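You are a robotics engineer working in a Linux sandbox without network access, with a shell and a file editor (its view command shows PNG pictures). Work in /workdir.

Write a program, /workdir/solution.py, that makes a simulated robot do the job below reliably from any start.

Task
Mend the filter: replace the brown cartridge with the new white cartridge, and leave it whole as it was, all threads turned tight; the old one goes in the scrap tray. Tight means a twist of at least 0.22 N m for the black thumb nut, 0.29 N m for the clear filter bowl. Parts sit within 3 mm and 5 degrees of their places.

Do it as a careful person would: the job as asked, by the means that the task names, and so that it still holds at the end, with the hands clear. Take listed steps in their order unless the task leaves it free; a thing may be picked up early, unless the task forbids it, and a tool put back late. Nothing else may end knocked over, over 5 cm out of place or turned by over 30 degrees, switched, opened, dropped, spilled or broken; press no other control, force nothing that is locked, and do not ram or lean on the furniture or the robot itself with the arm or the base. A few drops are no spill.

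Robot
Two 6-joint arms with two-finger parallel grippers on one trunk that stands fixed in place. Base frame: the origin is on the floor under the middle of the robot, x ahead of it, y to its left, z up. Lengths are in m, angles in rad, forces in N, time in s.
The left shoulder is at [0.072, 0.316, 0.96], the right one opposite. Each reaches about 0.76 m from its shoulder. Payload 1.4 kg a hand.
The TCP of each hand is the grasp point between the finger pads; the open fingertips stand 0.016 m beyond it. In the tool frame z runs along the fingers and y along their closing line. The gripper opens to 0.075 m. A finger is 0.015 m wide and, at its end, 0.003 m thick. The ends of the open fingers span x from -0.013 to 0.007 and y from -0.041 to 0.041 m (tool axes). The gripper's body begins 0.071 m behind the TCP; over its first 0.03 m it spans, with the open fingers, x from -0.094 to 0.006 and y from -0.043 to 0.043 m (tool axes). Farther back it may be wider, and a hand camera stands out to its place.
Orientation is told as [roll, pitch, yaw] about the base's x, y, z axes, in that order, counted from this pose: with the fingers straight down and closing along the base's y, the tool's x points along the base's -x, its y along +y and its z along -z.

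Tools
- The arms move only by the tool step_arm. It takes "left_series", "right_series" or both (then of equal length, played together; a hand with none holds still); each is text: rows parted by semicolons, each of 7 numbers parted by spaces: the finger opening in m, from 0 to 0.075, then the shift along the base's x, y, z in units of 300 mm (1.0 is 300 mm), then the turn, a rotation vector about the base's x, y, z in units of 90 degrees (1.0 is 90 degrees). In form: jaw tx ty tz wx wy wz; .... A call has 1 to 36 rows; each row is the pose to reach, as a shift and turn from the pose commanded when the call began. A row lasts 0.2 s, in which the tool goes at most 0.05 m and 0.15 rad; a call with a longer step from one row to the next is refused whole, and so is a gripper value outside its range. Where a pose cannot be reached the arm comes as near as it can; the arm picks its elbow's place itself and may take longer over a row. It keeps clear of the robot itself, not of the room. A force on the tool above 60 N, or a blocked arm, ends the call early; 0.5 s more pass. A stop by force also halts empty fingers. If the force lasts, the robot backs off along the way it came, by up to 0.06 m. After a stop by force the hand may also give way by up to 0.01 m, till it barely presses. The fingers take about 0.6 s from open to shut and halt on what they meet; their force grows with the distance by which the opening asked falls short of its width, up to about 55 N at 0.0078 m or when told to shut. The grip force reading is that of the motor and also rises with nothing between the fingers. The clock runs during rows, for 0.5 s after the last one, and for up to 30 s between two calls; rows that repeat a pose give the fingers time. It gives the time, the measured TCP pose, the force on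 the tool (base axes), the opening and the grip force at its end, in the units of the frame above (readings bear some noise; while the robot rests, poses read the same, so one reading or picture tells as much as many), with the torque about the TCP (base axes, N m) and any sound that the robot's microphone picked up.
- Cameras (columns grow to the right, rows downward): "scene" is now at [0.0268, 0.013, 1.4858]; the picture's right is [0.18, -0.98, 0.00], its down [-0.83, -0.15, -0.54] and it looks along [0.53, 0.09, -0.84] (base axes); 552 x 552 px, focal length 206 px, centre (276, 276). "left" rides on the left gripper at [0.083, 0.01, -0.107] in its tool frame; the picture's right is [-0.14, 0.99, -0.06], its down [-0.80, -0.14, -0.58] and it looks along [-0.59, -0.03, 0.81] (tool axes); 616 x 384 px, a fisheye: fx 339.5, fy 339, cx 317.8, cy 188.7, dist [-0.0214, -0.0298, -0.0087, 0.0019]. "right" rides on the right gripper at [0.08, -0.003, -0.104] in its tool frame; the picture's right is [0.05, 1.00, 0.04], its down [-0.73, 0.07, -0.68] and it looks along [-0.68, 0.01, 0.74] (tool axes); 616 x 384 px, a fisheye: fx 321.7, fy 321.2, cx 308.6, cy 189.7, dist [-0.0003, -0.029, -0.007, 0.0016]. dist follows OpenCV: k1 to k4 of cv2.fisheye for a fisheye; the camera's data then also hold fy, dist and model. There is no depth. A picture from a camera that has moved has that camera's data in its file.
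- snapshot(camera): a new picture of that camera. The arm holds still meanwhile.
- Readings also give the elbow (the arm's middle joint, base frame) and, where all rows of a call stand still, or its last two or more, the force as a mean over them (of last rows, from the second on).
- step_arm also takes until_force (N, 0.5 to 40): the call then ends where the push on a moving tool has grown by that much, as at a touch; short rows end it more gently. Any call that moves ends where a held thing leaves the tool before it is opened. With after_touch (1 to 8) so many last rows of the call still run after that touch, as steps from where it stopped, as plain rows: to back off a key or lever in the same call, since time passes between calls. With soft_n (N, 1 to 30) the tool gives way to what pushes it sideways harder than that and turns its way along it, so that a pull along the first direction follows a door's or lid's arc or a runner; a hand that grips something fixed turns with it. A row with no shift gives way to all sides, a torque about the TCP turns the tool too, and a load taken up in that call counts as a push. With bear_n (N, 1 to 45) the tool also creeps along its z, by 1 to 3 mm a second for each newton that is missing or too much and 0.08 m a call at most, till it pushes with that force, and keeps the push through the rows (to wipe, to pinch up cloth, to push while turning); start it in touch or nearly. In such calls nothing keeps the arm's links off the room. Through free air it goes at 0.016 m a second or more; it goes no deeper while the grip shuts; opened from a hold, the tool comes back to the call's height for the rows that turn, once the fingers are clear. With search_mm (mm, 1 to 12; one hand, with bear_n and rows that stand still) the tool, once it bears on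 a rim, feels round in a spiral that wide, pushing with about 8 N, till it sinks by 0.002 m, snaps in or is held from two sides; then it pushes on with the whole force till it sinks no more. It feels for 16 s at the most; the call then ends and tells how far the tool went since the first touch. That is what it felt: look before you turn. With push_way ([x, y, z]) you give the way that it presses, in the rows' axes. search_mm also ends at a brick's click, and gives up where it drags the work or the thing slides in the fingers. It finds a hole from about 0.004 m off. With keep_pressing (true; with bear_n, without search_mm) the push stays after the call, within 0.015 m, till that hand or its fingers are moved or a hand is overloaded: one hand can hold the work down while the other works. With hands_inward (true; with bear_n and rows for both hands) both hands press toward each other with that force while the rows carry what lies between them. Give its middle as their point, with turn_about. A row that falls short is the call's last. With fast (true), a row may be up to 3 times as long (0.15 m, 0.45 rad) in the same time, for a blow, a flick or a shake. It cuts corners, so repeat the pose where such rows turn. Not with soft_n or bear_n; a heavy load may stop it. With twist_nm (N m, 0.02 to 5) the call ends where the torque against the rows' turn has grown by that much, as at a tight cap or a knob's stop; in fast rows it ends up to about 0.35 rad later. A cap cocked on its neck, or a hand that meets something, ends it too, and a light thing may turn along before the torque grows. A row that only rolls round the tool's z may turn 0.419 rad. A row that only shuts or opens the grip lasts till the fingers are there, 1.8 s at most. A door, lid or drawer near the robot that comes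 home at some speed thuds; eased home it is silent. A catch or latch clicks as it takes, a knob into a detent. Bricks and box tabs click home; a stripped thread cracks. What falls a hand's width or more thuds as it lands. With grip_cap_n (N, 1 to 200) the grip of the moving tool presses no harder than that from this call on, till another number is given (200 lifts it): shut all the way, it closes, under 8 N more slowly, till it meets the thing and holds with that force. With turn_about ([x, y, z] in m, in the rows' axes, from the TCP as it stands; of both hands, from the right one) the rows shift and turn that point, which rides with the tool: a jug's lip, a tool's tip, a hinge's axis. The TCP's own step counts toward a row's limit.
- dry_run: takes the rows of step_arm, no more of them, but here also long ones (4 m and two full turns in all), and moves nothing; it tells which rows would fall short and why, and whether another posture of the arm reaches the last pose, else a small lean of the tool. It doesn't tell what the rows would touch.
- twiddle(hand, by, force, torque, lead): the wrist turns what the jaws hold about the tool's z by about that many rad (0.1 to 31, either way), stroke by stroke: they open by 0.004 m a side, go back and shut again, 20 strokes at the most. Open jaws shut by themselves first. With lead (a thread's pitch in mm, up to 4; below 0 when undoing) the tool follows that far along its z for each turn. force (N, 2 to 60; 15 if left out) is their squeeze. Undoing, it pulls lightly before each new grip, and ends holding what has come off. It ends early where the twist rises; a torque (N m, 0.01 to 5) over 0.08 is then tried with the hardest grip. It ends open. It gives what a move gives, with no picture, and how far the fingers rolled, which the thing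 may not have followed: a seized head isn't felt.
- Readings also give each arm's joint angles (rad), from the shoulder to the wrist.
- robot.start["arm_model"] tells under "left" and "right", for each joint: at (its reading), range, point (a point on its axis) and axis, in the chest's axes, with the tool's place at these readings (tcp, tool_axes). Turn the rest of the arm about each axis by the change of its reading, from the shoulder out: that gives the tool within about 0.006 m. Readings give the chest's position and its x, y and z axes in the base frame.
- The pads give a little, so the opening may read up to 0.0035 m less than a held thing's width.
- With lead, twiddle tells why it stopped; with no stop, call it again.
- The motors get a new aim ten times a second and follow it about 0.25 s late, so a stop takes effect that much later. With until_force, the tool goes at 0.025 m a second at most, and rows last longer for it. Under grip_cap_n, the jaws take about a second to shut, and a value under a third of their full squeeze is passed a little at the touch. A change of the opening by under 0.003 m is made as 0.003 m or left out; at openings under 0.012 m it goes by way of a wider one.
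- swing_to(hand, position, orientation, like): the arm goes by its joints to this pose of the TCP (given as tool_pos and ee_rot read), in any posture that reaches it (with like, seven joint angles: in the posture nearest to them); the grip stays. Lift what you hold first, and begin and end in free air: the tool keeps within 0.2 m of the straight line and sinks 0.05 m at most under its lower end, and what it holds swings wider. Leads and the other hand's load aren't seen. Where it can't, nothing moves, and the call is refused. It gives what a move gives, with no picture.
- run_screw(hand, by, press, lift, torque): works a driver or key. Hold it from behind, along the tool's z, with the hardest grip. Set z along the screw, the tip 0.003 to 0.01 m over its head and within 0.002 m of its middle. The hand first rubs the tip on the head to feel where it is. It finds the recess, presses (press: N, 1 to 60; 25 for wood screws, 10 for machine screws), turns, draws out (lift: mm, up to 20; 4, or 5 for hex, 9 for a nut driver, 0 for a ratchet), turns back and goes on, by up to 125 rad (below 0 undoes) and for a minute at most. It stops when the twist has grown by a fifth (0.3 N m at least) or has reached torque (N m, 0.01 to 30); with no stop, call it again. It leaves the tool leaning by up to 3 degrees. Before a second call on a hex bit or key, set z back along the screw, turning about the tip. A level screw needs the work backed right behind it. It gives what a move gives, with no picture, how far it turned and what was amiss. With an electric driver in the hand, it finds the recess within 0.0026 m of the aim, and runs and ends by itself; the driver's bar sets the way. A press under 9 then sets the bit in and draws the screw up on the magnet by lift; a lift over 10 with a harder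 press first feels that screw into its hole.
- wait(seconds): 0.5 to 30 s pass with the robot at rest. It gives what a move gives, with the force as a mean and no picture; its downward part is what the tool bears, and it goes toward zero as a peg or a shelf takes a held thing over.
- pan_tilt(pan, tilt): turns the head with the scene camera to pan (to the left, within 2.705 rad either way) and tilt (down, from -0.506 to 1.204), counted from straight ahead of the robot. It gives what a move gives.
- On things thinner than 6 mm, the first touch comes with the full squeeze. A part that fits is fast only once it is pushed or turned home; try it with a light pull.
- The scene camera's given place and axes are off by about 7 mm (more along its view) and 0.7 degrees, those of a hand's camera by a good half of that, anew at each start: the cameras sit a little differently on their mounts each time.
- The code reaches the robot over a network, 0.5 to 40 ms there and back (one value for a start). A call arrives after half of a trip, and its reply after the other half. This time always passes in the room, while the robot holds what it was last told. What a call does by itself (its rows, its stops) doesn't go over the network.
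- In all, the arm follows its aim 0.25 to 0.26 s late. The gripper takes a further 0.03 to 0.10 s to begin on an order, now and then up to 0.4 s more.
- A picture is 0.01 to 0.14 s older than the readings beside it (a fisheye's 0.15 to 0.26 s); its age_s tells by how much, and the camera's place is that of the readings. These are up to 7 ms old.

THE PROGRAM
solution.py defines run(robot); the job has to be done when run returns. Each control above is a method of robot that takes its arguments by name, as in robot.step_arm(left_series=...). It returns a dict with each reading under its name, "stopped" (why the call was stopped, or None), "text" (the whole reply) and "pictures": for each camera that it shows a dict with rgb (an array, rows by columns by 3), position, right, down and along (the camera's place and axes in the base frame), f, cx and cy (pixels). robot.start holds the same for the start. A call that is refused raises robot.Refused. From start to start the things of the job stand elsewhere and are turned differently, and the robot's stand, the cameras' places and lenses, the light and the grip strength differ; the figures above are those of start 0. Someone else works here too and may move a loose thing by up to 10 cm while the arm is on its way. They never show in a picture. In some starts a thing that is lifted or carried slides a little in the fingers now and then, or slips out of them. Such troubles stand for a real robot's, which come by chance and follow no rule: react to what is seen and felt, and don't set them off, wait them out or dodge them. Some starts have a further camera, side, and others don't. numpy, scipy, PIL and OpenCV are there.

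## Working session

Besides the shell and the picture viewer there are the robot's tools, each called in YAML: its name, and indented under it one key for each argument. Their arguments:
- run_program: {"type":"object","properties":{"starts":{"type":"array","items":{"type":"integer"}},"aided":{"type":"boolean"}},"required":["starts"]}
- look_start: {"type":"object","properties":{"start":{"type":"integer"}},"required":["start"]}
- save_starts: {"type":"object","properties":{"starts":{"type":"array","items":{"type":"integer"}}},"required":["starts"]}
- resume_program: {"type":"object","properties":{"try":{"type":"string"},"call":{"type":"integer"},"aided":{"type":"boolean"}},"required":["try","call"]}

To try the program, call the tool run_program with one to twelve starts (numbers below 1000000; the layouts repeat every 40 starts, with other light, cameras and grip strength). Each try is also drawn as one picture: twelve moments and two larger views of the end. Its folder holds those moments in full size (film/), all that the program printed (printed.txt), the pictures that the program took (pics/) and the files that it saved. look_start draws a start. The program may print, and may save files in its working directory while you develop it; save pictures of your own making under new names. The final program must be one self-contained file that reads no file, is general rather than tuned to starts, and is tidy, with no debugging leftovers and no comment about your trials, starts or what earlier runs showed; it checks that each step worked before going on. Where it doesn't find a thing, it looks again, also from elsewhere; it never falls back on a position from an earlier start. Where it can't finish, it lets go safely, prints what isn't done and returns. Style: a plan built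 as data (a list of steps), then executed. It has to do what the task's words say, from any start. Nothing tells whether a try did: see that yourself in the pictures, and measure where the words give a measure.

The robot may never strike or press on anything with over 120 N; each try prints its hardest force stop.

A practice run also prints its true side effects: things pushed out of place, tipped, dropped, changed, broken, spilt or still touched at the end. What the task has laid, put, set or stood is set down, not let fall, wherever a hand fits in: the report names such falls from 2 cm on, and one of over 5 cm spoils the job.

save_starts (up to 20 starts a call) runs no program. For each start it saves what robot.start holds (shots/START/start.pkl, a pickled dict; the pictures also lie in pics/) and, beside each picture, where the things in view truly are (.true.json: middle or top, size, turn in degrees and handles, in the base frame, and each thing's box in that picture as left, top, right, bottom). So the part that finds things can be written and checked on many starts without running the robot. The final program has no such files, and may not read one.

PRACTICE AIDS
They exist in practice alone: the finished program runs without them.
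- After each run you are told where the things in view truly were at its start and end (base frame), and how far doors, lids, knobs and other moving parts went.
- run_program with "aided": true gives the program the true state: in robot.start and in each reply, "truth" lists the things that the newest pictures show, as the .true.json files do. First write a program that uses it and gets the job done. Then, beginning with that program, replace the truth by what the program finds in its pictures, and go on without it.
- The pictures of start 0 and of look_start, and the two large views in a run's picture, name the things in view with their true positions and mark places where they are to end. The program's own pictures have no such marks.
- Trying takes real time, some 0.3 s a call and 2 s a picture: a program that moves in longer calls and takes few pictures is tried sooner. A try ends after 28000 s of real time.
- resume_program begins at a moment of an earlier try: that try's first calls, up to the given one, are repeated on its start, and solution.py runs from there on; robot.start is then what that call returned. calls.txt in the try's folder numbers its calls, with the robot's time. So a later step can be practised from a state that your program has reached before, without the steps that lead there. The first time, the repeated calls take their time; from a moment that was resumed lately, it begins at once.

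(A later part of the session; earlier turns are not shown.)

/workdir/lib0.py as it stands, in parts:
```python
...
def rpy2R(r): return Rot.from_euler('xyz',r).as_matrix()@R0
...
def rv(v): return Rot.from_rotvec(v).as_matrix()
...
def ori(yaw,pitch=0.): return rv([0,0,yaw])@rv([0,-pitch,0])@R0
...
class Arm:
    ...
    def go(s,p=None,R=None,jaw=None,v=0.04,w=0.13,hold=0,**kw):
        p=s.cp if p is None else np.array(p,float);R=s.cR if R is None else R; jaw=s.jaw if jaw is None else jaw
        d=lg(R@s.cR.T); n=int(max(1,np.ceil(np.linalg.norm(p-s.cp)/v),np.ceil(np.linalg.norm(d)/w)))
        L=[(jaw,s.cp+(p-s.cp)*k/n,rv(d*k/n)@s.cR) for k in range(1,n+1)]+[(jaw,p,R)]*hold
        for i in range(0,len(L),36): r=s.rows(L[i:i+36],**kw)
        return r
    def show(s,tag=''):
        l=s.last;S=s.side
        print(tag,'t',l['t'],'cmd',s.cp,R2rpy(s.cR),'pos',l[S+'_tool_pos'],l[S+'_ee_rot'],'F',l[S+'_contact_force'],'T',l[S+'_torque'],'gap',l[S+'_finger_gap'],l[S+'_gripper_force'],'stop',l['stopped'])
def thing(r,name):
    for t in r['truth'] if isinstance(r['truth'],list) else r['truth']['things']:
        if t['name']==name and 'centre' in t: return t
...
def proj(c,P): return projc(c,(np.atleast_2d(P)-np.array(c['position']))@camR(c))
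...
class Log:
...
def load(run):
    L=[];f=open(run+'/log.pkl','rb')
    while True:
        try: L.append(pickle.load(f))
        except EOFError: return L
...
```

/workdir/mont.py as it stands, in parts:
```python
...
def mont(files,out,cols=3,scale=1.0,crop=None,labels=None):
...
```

```bash
cd /workdir; python3 - <<'E'
import glob,re
for d in sorted(glob.glob('runs/009_*')):
    rows=[l.split() for l in open(d+'/out.txt')]
    print(d, 'Fz',rows[3][4],rows[-1][4]); print('  T',' '.join(r[5] for r in rows)); print('  head',' '.join(r[8][:-2] for r in rows), ' rel',' '.join(r[11][:-2] for r in rows))
E
```

```text
runs/009_start0 Fz 16.5] 47.6]
  T 0.21 0.18 0.19 0.23 -0.02 -0.16 -0.18 -0.17 -0.19 -0.2 -0.22 -0.25 -0.24
  head -52 -54 -56 -59 -60 -59 -57 -55 -54 -52 -50 -48 -46  rel 0 0 0 0 0 0 0 0 0 0 0 0 0
runs/009_start11 Fz 17.9] 46.8]
  T 0.15 0.15 0.15 0.19 -0.08 -0.17 -0.18 -0.2 -0.28 -0.27 -0.25 -0.28 -0.32
  head -145 -147 -149 -152 -153 -152 -150 -149 -147 -145 -143 -140 -138  rel 0 0 0 0 0 0 0 0 0 0 0 0 0
runs/009_start12 Fz 17.8] 5.6]
  T 0.2 0.13 0.19 0.13 -0.14 -0.11 -0.16 -0.11 0.06 -0.07 -0.12 -0.03 -0.02
  head -112 -115 -117 -120 -124 -123 -121 -118 -114 -112 -109 -106 -104  rel 0 0 0 1 1 0 0 0 0 0 0 0 0
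runs/009_start15 Fz 17.5] 46.8]
  T 0.28 0.22 0.2 0.2 -0.12 -0.37 -0.35 -0.39 -0.5 -0.33 -0.35 -0.24 -0.3
  head -75 -77 -80 -83 -84 -83 -82 -80 -78 -76 -74 -73 -70  rel 0 0 0 0 0 0 0 0 0 0 1 2 1
runs/009_start29 Fz 17.8] 46.8]
  T 0.22 0.21 0.16 0.21 -0.15 -0.29 -0.31 -0.36 -0.42 -0.38 -0.42 -0.36 -0.38
  head -38 -40 -42 -45 -45 -44 -43 -41 -39 -37 -35 -33 -31  rel 0 0 0 0 0 0 0 0 0 0 0 0 0
runs/009_start3 Fz 17.7] 47.3]
  T 0.17 0.34 0.27 0.3 -0.15 -0.33 -0.46 -0.37 -0.4 -0.45 -0.5 -0.47 -0.49
  head -108 -110 -112 -115 -115 -114 -112 -111 -109 -107 -106 -103 -102  rel 0 0 0 0 0 0 0 0 0 0 1 1 2
runs/009_start30 Fz 18.0] 47.5]
  T 0.17 0.23 0.22 0.2 -0.03 -0.16 -0.21 -0.22 -0.22 -0.26 -0.3 -0.23 -0.29
  head -126 -128 -130 -132 -133 -133 -131 -129 -128 -126 -124 -121 -119  rel 0 0 0 0 0 0 0 0 0 0 0 0 0
runs/009_start33 Fz 17.9] 46.7]
  T 0.27 0.24 0.22 0.23 -0.08 -0.26 -0.28 -0.28 -0.29 -0.36 -0.36 -0.29 -0.26
  head -117 -119 -121 -124 -125 -124 -122 -120 -118 -116 -114 -112 -110  rel 0 0 0 0 0 0 0 0 0 0 0 0 0
```

```bash
cd /workdir; cat > e1.py <<'E'
import sys
def run(robot):
    sys.stdout=open('out.txt','w')
    robot=Log(robot)
    L=Arm(robot,'left');Rr=Arm(robot,'right')
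    robot.pan_tilt(pan=0,tilt=0.8)
    side=rv([np.pi/2-0.2,0,0])
    for p,R in [([0.27,0.0,1.08],ori(0.9)),([0.3,0.1,1.2],rv([0,0,0.9])@ori(0,1.3)),([0.3,0.1,1.24],rv([0,0,0.9])@ori(0,1.3)@rv([0,0,0.8])),([0.3,0.1,1.24],rv([0,0,0.9])@ori(0,1.3)@rv([0,0,2.0])),([0.3,0.1,1.24],rv([0,0,0.9])@ori(0,1.3)@rv([0,0,-0.8]))]:
        Rr.go(p,R,hold=3); Rr.show(); robot.snapshot(camera='scene')
    Rr.go(jaw=0.02,hold=3); robot.snapshot(camera='scene')
    Rr.go(R=rv([0,0,0.9])@ori(0,1.3)@rv([0,0,0.8]),hold=3); robot.snapshot(camera='scene')
    for j in [0.075,0.06,0.04,0.026,0.012,0]:
        L.go(jaw=j,hold=4); L.show(); robot.snapshot(camera='left')
    sys.stdout.flush()
E
cat lib0.py e1.py > solution.py
```

```text
(no output)
```

run_program:
  starts: [0]
  aided: true

```text
start 0: the program ran to its end; ended at 31 s after 27 calls; force stops 0; side effects: none; picture: runs/010_start0/film.png
truly, at the start (base frame, m): brass filter head middle [0.416, 0.303, 0.798], turned -51.0 degrees; white cartridge middle [0.545, -0.204, 0.779], turned 4.0 degrees; black thumb nut middle [0.416, 0.303, 0.853], turned 0.0 degrees; clear filter bowl middle [0.416, 0.303, 0.824], turned -51.0 degrees; brown cartridge middle [0.416, 0.303, 0.815], turned -51.0 degrees; scrap tray top [0.473, 0.138, 0.744], turned 73.0 degrees; scrap tray middle [0.473, 0.138, 0.752], turned 73.0 degrees; hall door middle [-0.225, 0.616, 1.005], turned to 0.0 degrees (shut 0.0, open 100.0)
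truly, at the end (base frame, m): brass filter head middle [0.416, 0.303, 0.798], turned -51.0 degrees; white cartridge middle [0.545, -0.204, 0.779], turned 4.0 degrees; black thumb nut middle [0.416, 0.303, 0.853], turned 0.0 degrees; clear filter bowl middle [0.416, 0.303, 0.824], turned -51.0 degrees; brown cartridge middle [0.416, 0.303, 0.815], turned -51.0 degrees; scrap tray top [0.473, 0.138, 0.744], turned 73.0 degrees; hall door middle [-0.225, 0.616, 1.005], turned to 0.0 degrees (shut 0.0, open 100.0); scrap tray middle [0.473, 0.138, 0.752], turned 73.0 degrees
truly, parts that move: hall door turns from 0 (shut) to 100 (open) degrees: 0 at the start, 0 to 0 on the way, 0 at the end
```

```bash
cd /workdir; python3 - <<'E'
from mont import *
import glob
f=sorted(glob.glob('runs/010_start0/pics/*scene.png'))[1:]
mont(f,'v/a.png',4,1.5,(160,130,480,430))
f=sorted(glob.glob('runs/010_start0/pics/*left.png'))[1:]
mont(f,'v/b.png',3,1,(60,120,560,384))
E
python3 mont.py v/c.png 1 1 v/a.png v/b.png
```

```text
(no output)
```

View /workdir/v/c.png

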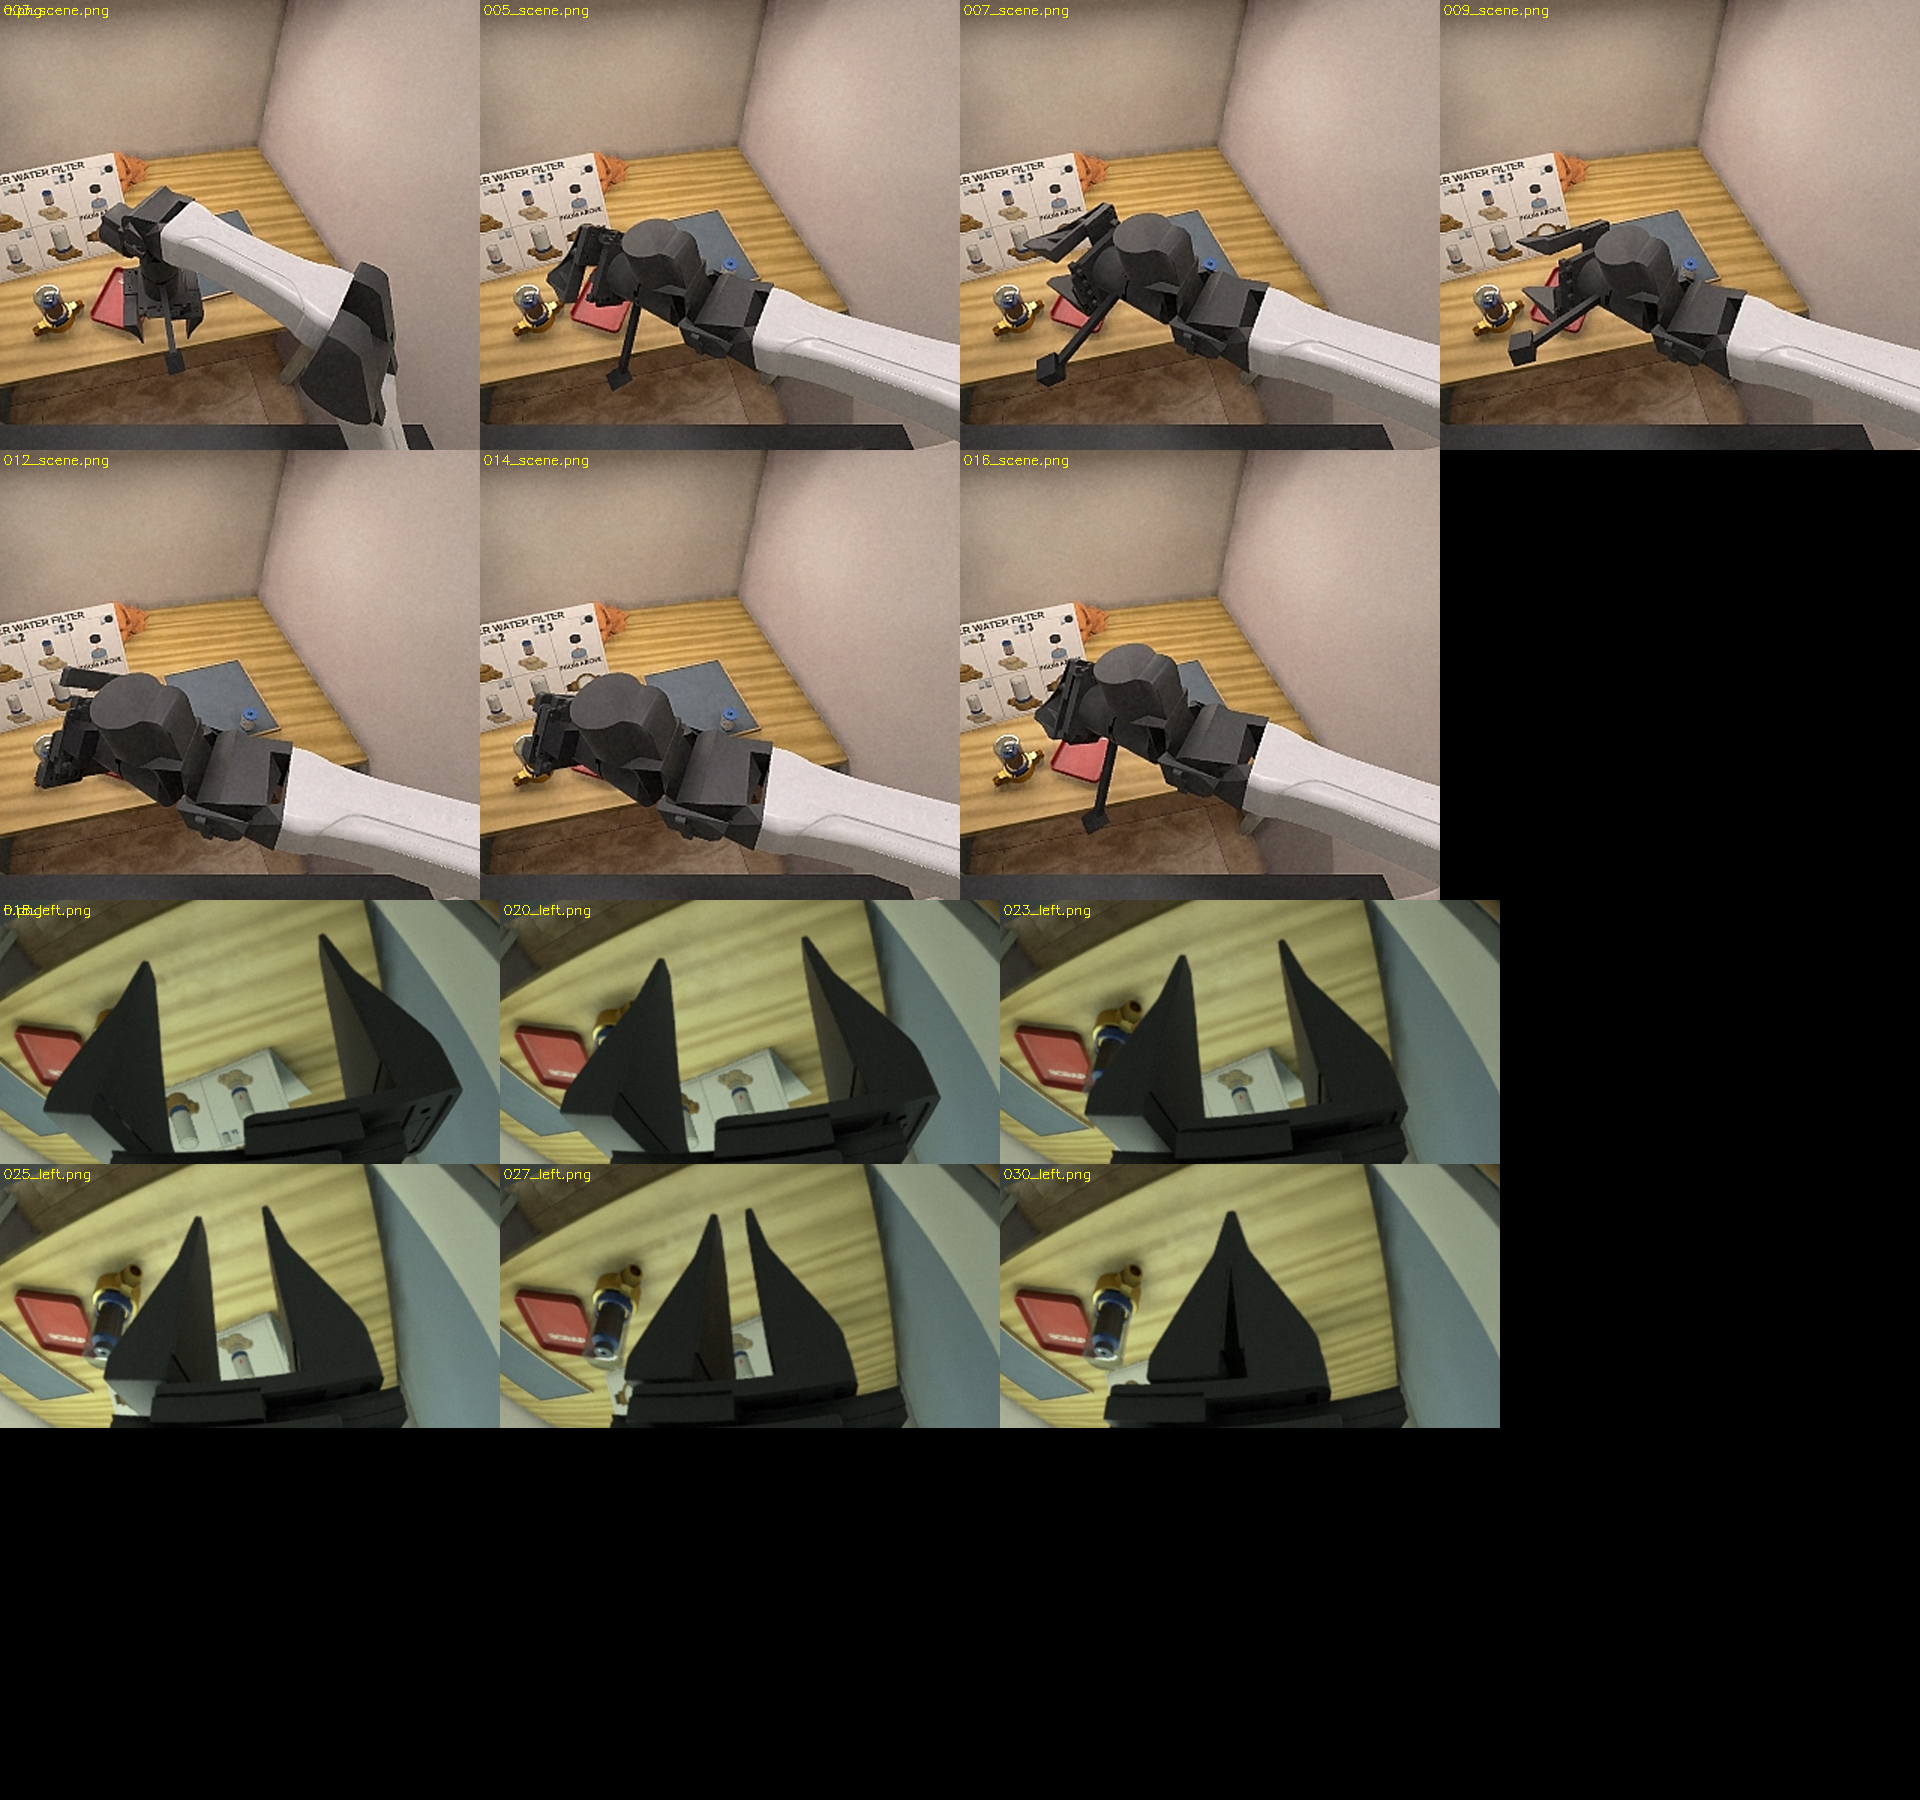

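```bash
cd /workdir; cat > e1.py <<'E'
import sys
def run(robot):
    sys.stdout=open('out.txt','w')
    robot=Log(robot)
    L=Arm(robot,'left');Rr=Arm(robot,'right')
    Rr.go([0.40,-0.06,0.92],ori(0.6),hold=1)
    L.go([0.33,0.13,1.02],ori(-0.9,0.95),hold=3); L.show()
    for y in [0.35,1.92,-1.2,1.1]:
        Rr.go([0.40,-0.06,0.92],ori(y),jaw=0.04,hold=3); Rr.show(); robot.snapshot(camera='left')
    sys.stdout.flush()
E
cat lib0.py e1.py > solution.py
```

```text
(no output)
```

run_program:
  starts: [0]
  aided: true

```text
start 0: the program ran to its end; ended at 21 s after 10 calls; force stops 0; side effects: none; picture: runs/011_start0/film.png
truly, at the start (base frame, m): brass filter head middle [0.416, 0.303, 0.798], turned -51.0 degrees; white cartridge middle [0.545, -0.204, 0.779], turned 4.0 degrees; black thumb nut middle [0.416, 0.303, 0.853], turned 0.0 degrees; clear filter bowl middle [0.416, 0.303, 0.824], turned -51.0 degrees; brown cartridge middle [0.416, 0.303, 0.815], turned -51.0 degrees; scrap tray top [0.473, 0.138, 0.744], turned 73.0 degrees; scrap tray middle [0.473, 0.138, 0.752], turned 73.0 degrees; hall door middle [-0.225, 0.616, 1.005], turned to 0.0 degrees (shut 0.0, open 100.0)
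truly, at the end (base frame, m): brass filter head middle [0.416, 0.303, 0.798], turned -51.0 degrees; white cartridge middle [0.545, -0.204, 0.779], turned 4.0 degrees; clear filter bowl middle [0.416, 0.303, 0.824], turned -51.0 degrees; brown cartridge middle [0.416, 0.303, 0.815], turned -51.0 degrees; scrap tray top [0.473, 0.138, 0.744], turned 73.0 degrees; scrap tray middle [0.473, 0.138, 0.752], turned 73.0 degrees; filter parts tray middle [0.638, -0.126, 0.747], turned -74.0 degrees
truly, parts that move: hall door turns from 0 (shut) to 100 (open) degrees: 0 at the start, 0 to 0 on the way, 0 at the end
```

```bash
cd /workdir; python3 - <<'E'
from mont import *
from lib0 import *
import glob
run='runs/011_start0'
f=sorted(glob.glob(run+'/pics/*left.png'))[1:]
L=load(run);k=0;ims=[]
for i,(n,kw,r) in enumerate(L):
    if n=='snapshot':
        c=r['pictures']['left'];p=np.array(L[i-1][2]['right_tool_pos']);R=rpy2R(L[i-1][2]['right_ee_rot'])
        im=cv2.imread(f[k])
        u,v=np.meshgrid(np.arange(-.14,.13,.0006),np.arange(-.27,.04,.0006))
        X=np.c_[u.ravel(),0*u.ravel(),v.ravel()] if k in(0,3) else np.c_[0*u.ravel()-0.03,u.ravel(),v.ravel()]
        m=proj(c,p+X@R.T).astype('float32').reshape(*u.shape,2)
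        o=cv2.remap(im,m[...,0],m[...,1],cv2.INTER_CUBIC); o=(255*(o/255.)**.55).astype('uint8')
        for a in np.arange(-.14,.13,.02):
            for b in np.arange(-.26,.04,.02):
                cv2.circle(o,(int((a+.14)/.0006),int((b+.27)/.0006)),3 if abs(a)+abs(b)<.001 else 1,(0,0,255),-1)
        ims.append(o);k+=1
mont(ims,'v/a.png',4)
E
```

```text
(no output)
```

View /workdir/v/a.png

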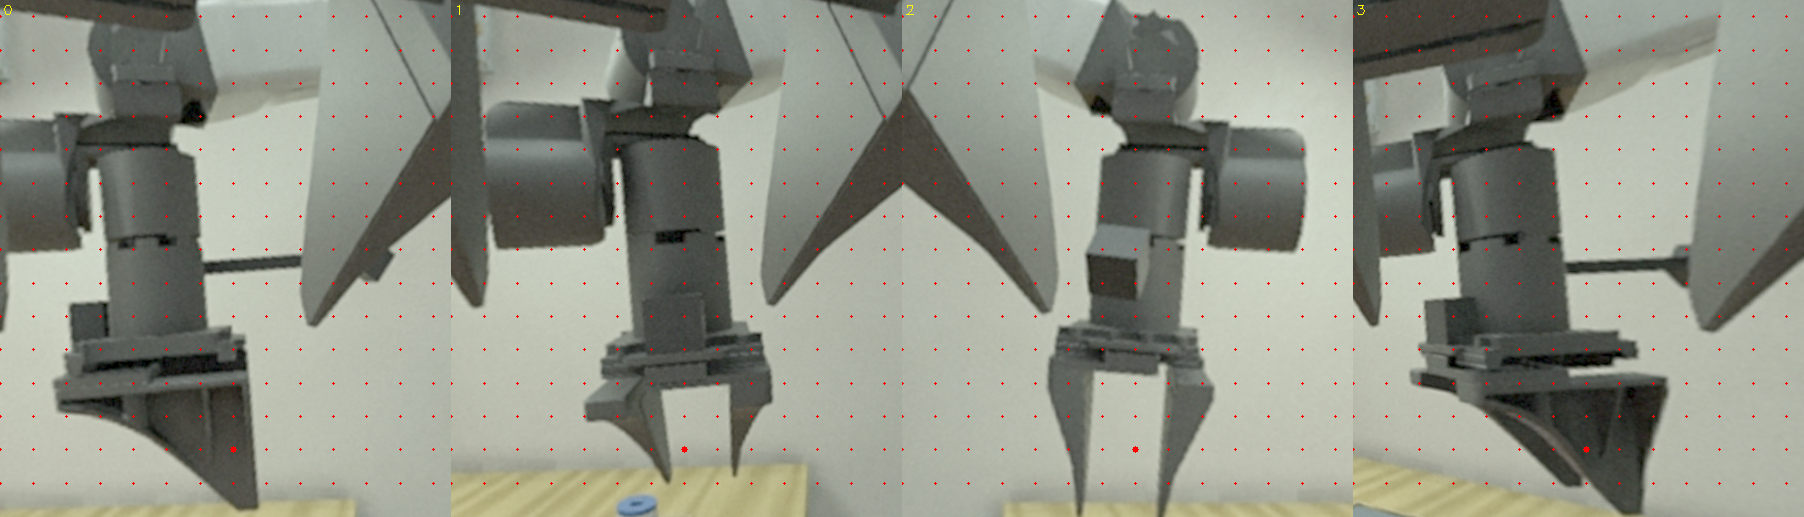

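```bash
cd /workdir; cat > top.py <<'E'
from mont import *
from lib0 import *
import json,glob
def topview(c,im,z,res=0.004):
    y,x=np.meshgrid(np.arange(0.9,-0.9,-res),np.arange(0.95,-0.1,-res))
    m=proj(c,np.c_[x.ravel(),y.ravel(),z+0*x.ravel()]).astype('float32').reshape(*x.shape,2)
    o=cv2.remap(im,m[...,0],m[...,1],cv2.INTER_LINEAR)
    px=lambda p:(int((0.9-p[1])/res),int((0.95-p[0])/res))
    cv2.circle(o,px((.06,.3)),int(.48/res),(0,255,0));cv2.circle(o,px((.06,-.3)),int(.65/res),(255,0,0))
    return o,px
if __name__=='__main__':
    ims=[];S=[0,1,2,5,7,11,13,19,21,25,26,27,28,31,32,36,37,38,39,14]
    for s in S:
        th={}
        for f in glob.glob(f'shots/{s}/pics/*.true.json'):
            for t in json.load(open(f))['things']:
                if 'centre' in t: th[t['name']]=t
        c=json.load(open(f'shots/{s}/pics/000_scene.json'))
        o,px=topview(c,cv2.imread(f'shots/{s}/pics/000_scene.png'),th['brass filter head']['foot_top_z'][0])
        for n in ['brass filter head','white cartridge','scrap tray']:
            if n in th: cv2.circle(o,px(th[n]['centre']),4,(255,0,255),-1)
        ims.append(o)
    mont(ims,'v/a.png',4,labels=S)
E
python3 top.py
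```

```text
(no output)
```

View /workdir/v/a.png

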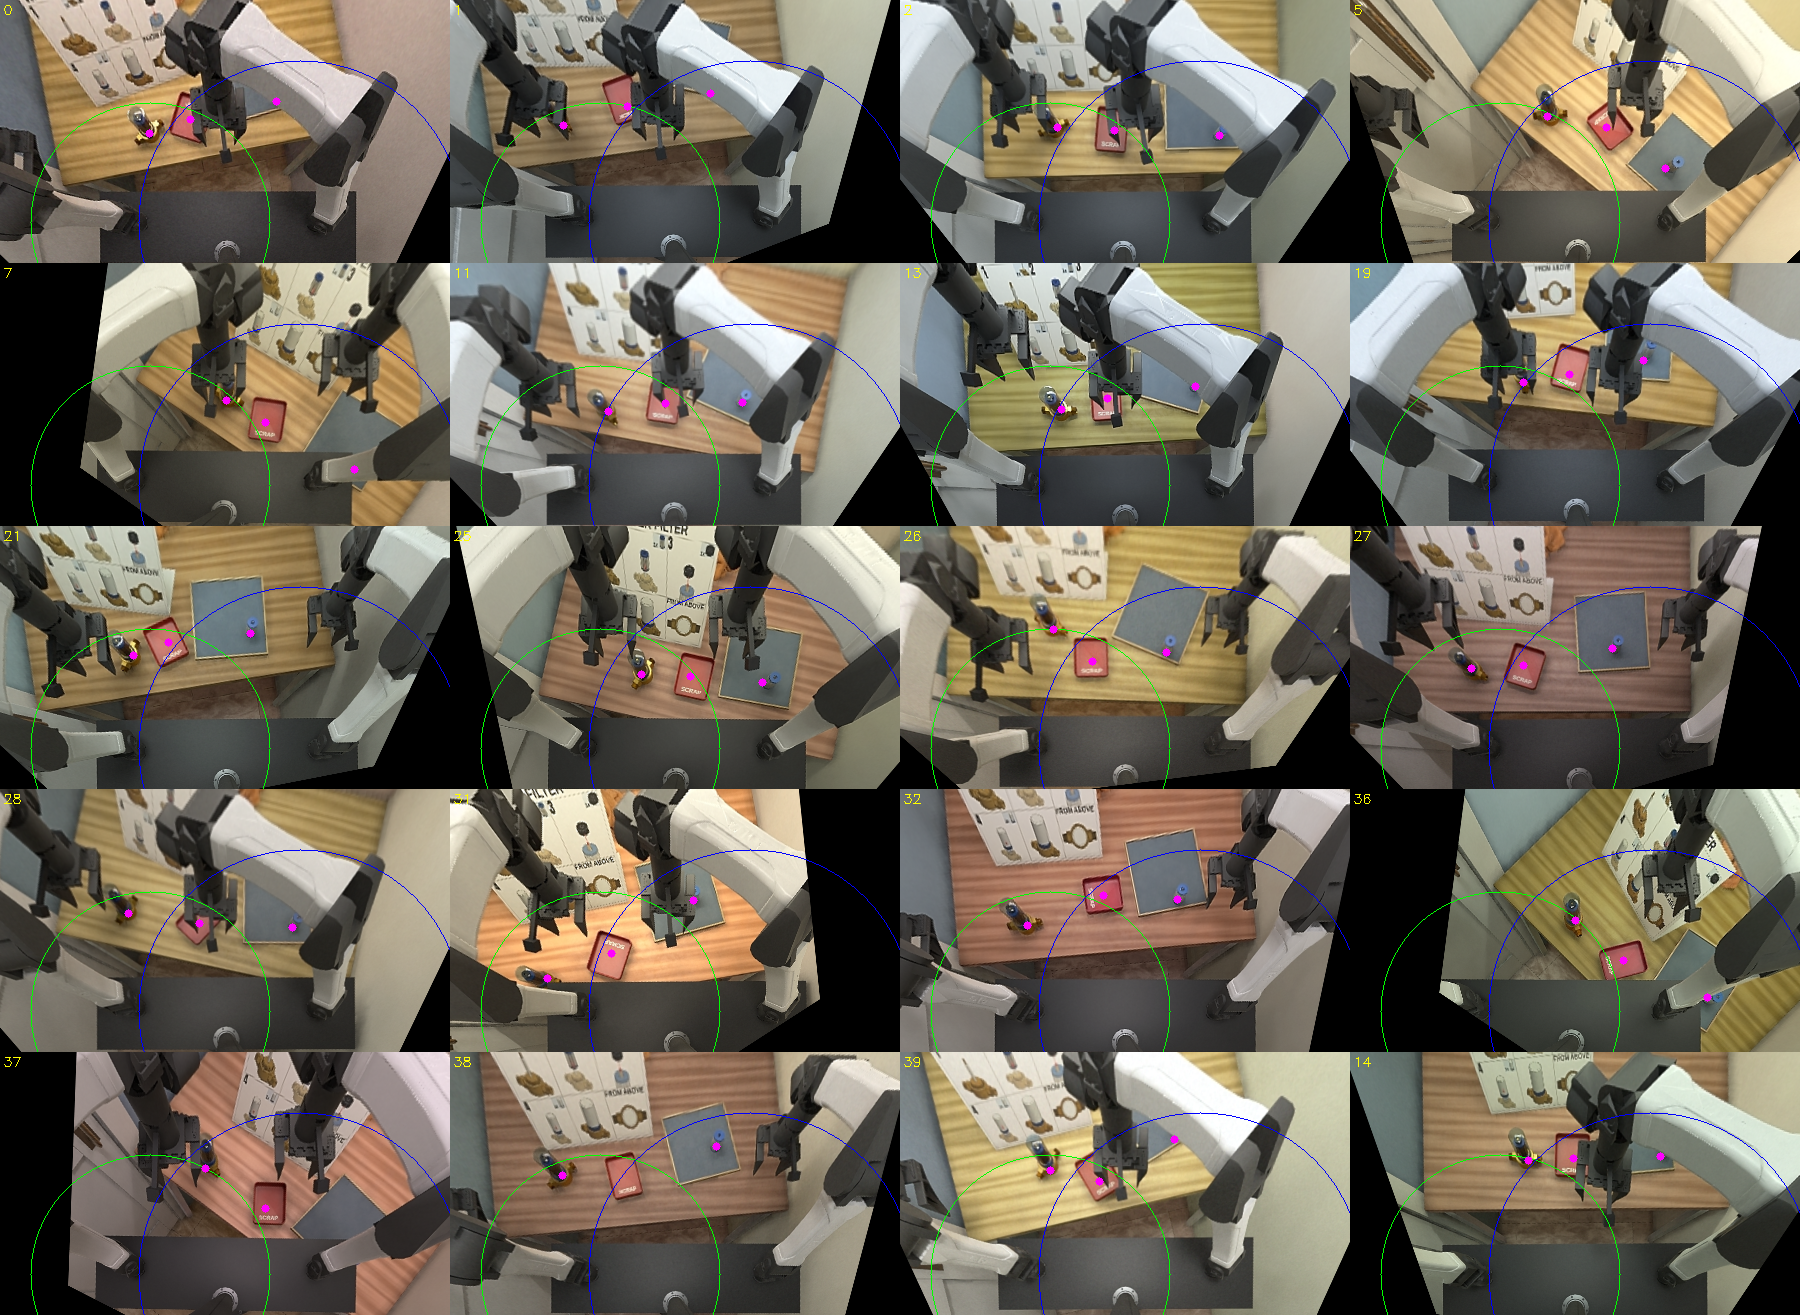

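```bash
cd /workdir; cat > truths.py <<'E'
import json,glob,numpy as np
def T(s):
    th={}
    for f in glob.glob(f'/workdir/shots/{s}/pics/*.true.json'):
        for t in json.load(open(f))['things']:
            if 'centre' in t: th[t['name']]=t
    return th
if __name__=='__main__':
    R=[]
    for s in range(40):
        t=T(s);h=t['brass filter head'];b=t['clear filter bowl'];n=t['black thumb nut'];c=t['brown cartridge'];z=h['foot_top_z'][0]
        k=(h['size'][0]/.13+h['size'][2]/.1137)/2
        w=t.get('white cartridge')
        R.append([k,z,*(np.r_[h['size'],b['size'][1:],n['size'][1:],c['size'][1:],c['foot_top_z'][0]-z,b['centre'][2]-z,n['centre'][2]-z]/k*1000),(b['yaw']-h['yaw'])%360,(n['yaw']-h['yaw'])%360,1000*(w['foot_top_z'][0]-z) if w else 9])
    R=np.array(R);np.set_printoptions(precision=3,suppress=True,linewidth=170)
    print(R.mean(0));print(R.min(0));print(R.max(0))
    print([(int(a),round(float(b),1)) for a,b in sorted(zip(R[:,14],R[:,12]))]);print([(int(a),round(float(b),1)) for a,b in sorted(zip(R[:,15],R[:,13]))])
E
python3 truths.py
cat > e1.py <<'E'
import sys
def run(robot):
    sys.stdout=open('out.txt','w')
    robot=Log(robot)
    L=Arm(robot,'left');Rr=Arm(robot,'right')
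    h=thing(robot.start,'brass filter head');c=np.array(h['centre']);c[2]=h['foot_top_z'][0]
    L.go([.25,.45,1.0])
    for a,d,z,p in [(0.75,0.05,0.045,0.95),(0.75,0.05,0.07,0.95),(0.3,0.07,0.045,0.95),(0.3,0.07,0.1,0.95)]:
        Rr.go(c+[-d*np.cos(a),-d*np.sin(a),z+0.03],ori(a,p))
        Rr.go(c+[-d*np.cos(a),-d*np.sin(a),z],ori(a,p),hold=3);Rr.show();robot.snapshot(camera='right')
    sys.stdout.flush()
E
cat lib0.py e1.py > solution.py
```

```text
[  0.997   0.74  130.008  71.333 113.693  56.797  98.278  26.968  14.51   38.449  57.775  44.264  82.864 110.255  85.675 138.925   8.85 ]
[  0.96    0.73  129.601  70.826 113.349  56.244  97.479  26.4    13.982  38.01   57.233  43.418  81.867 108.647   0.      0.      8.   ]
[  1.038   0.749 130.401  71.905 114.049  57.342  99.138  27.416  14.858  38.949  58.366  45.314  85.018 112.006 288.    351.     10.   ]
[(0, 81.9), (0, 81.9), (0, 81.9), (0, 81.9), (0, 81.9), (0, 81.9), (0, 81.9), (0, 81.9), (0, 81.9), (0, 82.2), (0, 82.2), (0, 82.2), (0, 82.5), (0, 82.5), (0, 82.5), (0, 82.6), (0, 82.6), (0, 82.6), (45, 82.3), (58, 83.6), (82, 82.2), (85, 82.6), (96, 83.2), (116, 82.9), (118, 82.3), (123, 83.2), (123, 83.3), (125, 83.3), (139, 83.5), (159, 83.2), (164, 83.6), (166, 82.8), (180, 83.6), (184, 83.2), (186, 84.5), (227, 83.9), (236, 83.8), (260, 84.3), (267, 85.0), (288, 85.0)]
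[(0, 108.6), (0, 108.9), (0, 108.9), (0, 108.9), (0, 109.2), (0, 109.5), (0, 109.5), (0, 109.5), (0, 109.6), (0, 109.7), (0, 109.8), (0, 109.9), (3, 110.7), (25, 110.4), (45, 110.6), (51, 110.6), (79, 109.7), (100, 110.9), (103, 109.9), (121, 109.9), (131, 109.7), (148, 109.5), (164, 110.8), (171, 111.0), (179, 111.6), (200, 110.8), (202, 110.5), (219, 110.5), (225, 109.7), (229, 110.5), (263, 111.4), (268, 110.7), (318, 110.5), (323, 110.3), (323, 110.6), (324, 111.5), (328, 110.6), (331, 112.0), (333, 111.7), (351, 111.6)]
```

run_program:
  starts: [29]
  aided: true

```text
start 29: the program ran to its end; ended at 12 s after 13 calls; force stops 0; side effects: none; picture: runs/012_start29/film.png
truly, at the start (base frame, m): brass filter head middle [0.45, 0.262, 0.803], turned -38.0 degrees; white cartridge middle [0.49, -0.278, 0.783], turned -135.0 degrees; black thumb nut middle [0.45, 0.262, 0.858], turned -74.0 degrees; clear filter bowl middle [0.45, 0.262, 0.828], turned -38.0 degrees; brown cartridge middle [0.45, 0.262, 0.819], turned -38.0 degrees; scrap tray top [0.432, 0.036, 0.748], turned 19.0 degrees; scrap tray middle [0.432, 0.036, 0.756], turned 19.0 degrees
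truly, at the end (base frame, m): brass filter head middle [0.45, 0.262, 0.803], turned -38.0 degrees; white cartridge middle [0.49, -0.278, 0.783], turned -135.0 degrees; black thumb nut middle [0.45, 0.262, 0.858], turned -74.0 degrees; clear filter bowl middle [0.45, 0.262, 0.828], turned -38.0 degrees; brown cartridge middle [0.45, 0.262, 0.819], turned -38.0 degrees; scrap tray top [0.432, 0.036, 0.748], turned 19.0 degrees; scrap tray middle [0.432, 0.036, 0.756], turned 19.0 degrees; filter leaflet middle [0.678, 0.196, 0.882], turned -82.0 degrees
```

```bash
cd /workdir; python3 - <<'E'
from mont import *
import glob
f=sorted(glob.glob('runs/012_start29/pics/*right.png'))[1:]
ims=[(255*(cv2.imread(x)[40:330,180:450][::-1,::-1]/255.)**.7).astype('uint8') for x in [f[0],f[2],f[3]]]
mont(ims,'v/a.png',3,2.4)
E
```

```text
(no output)
```

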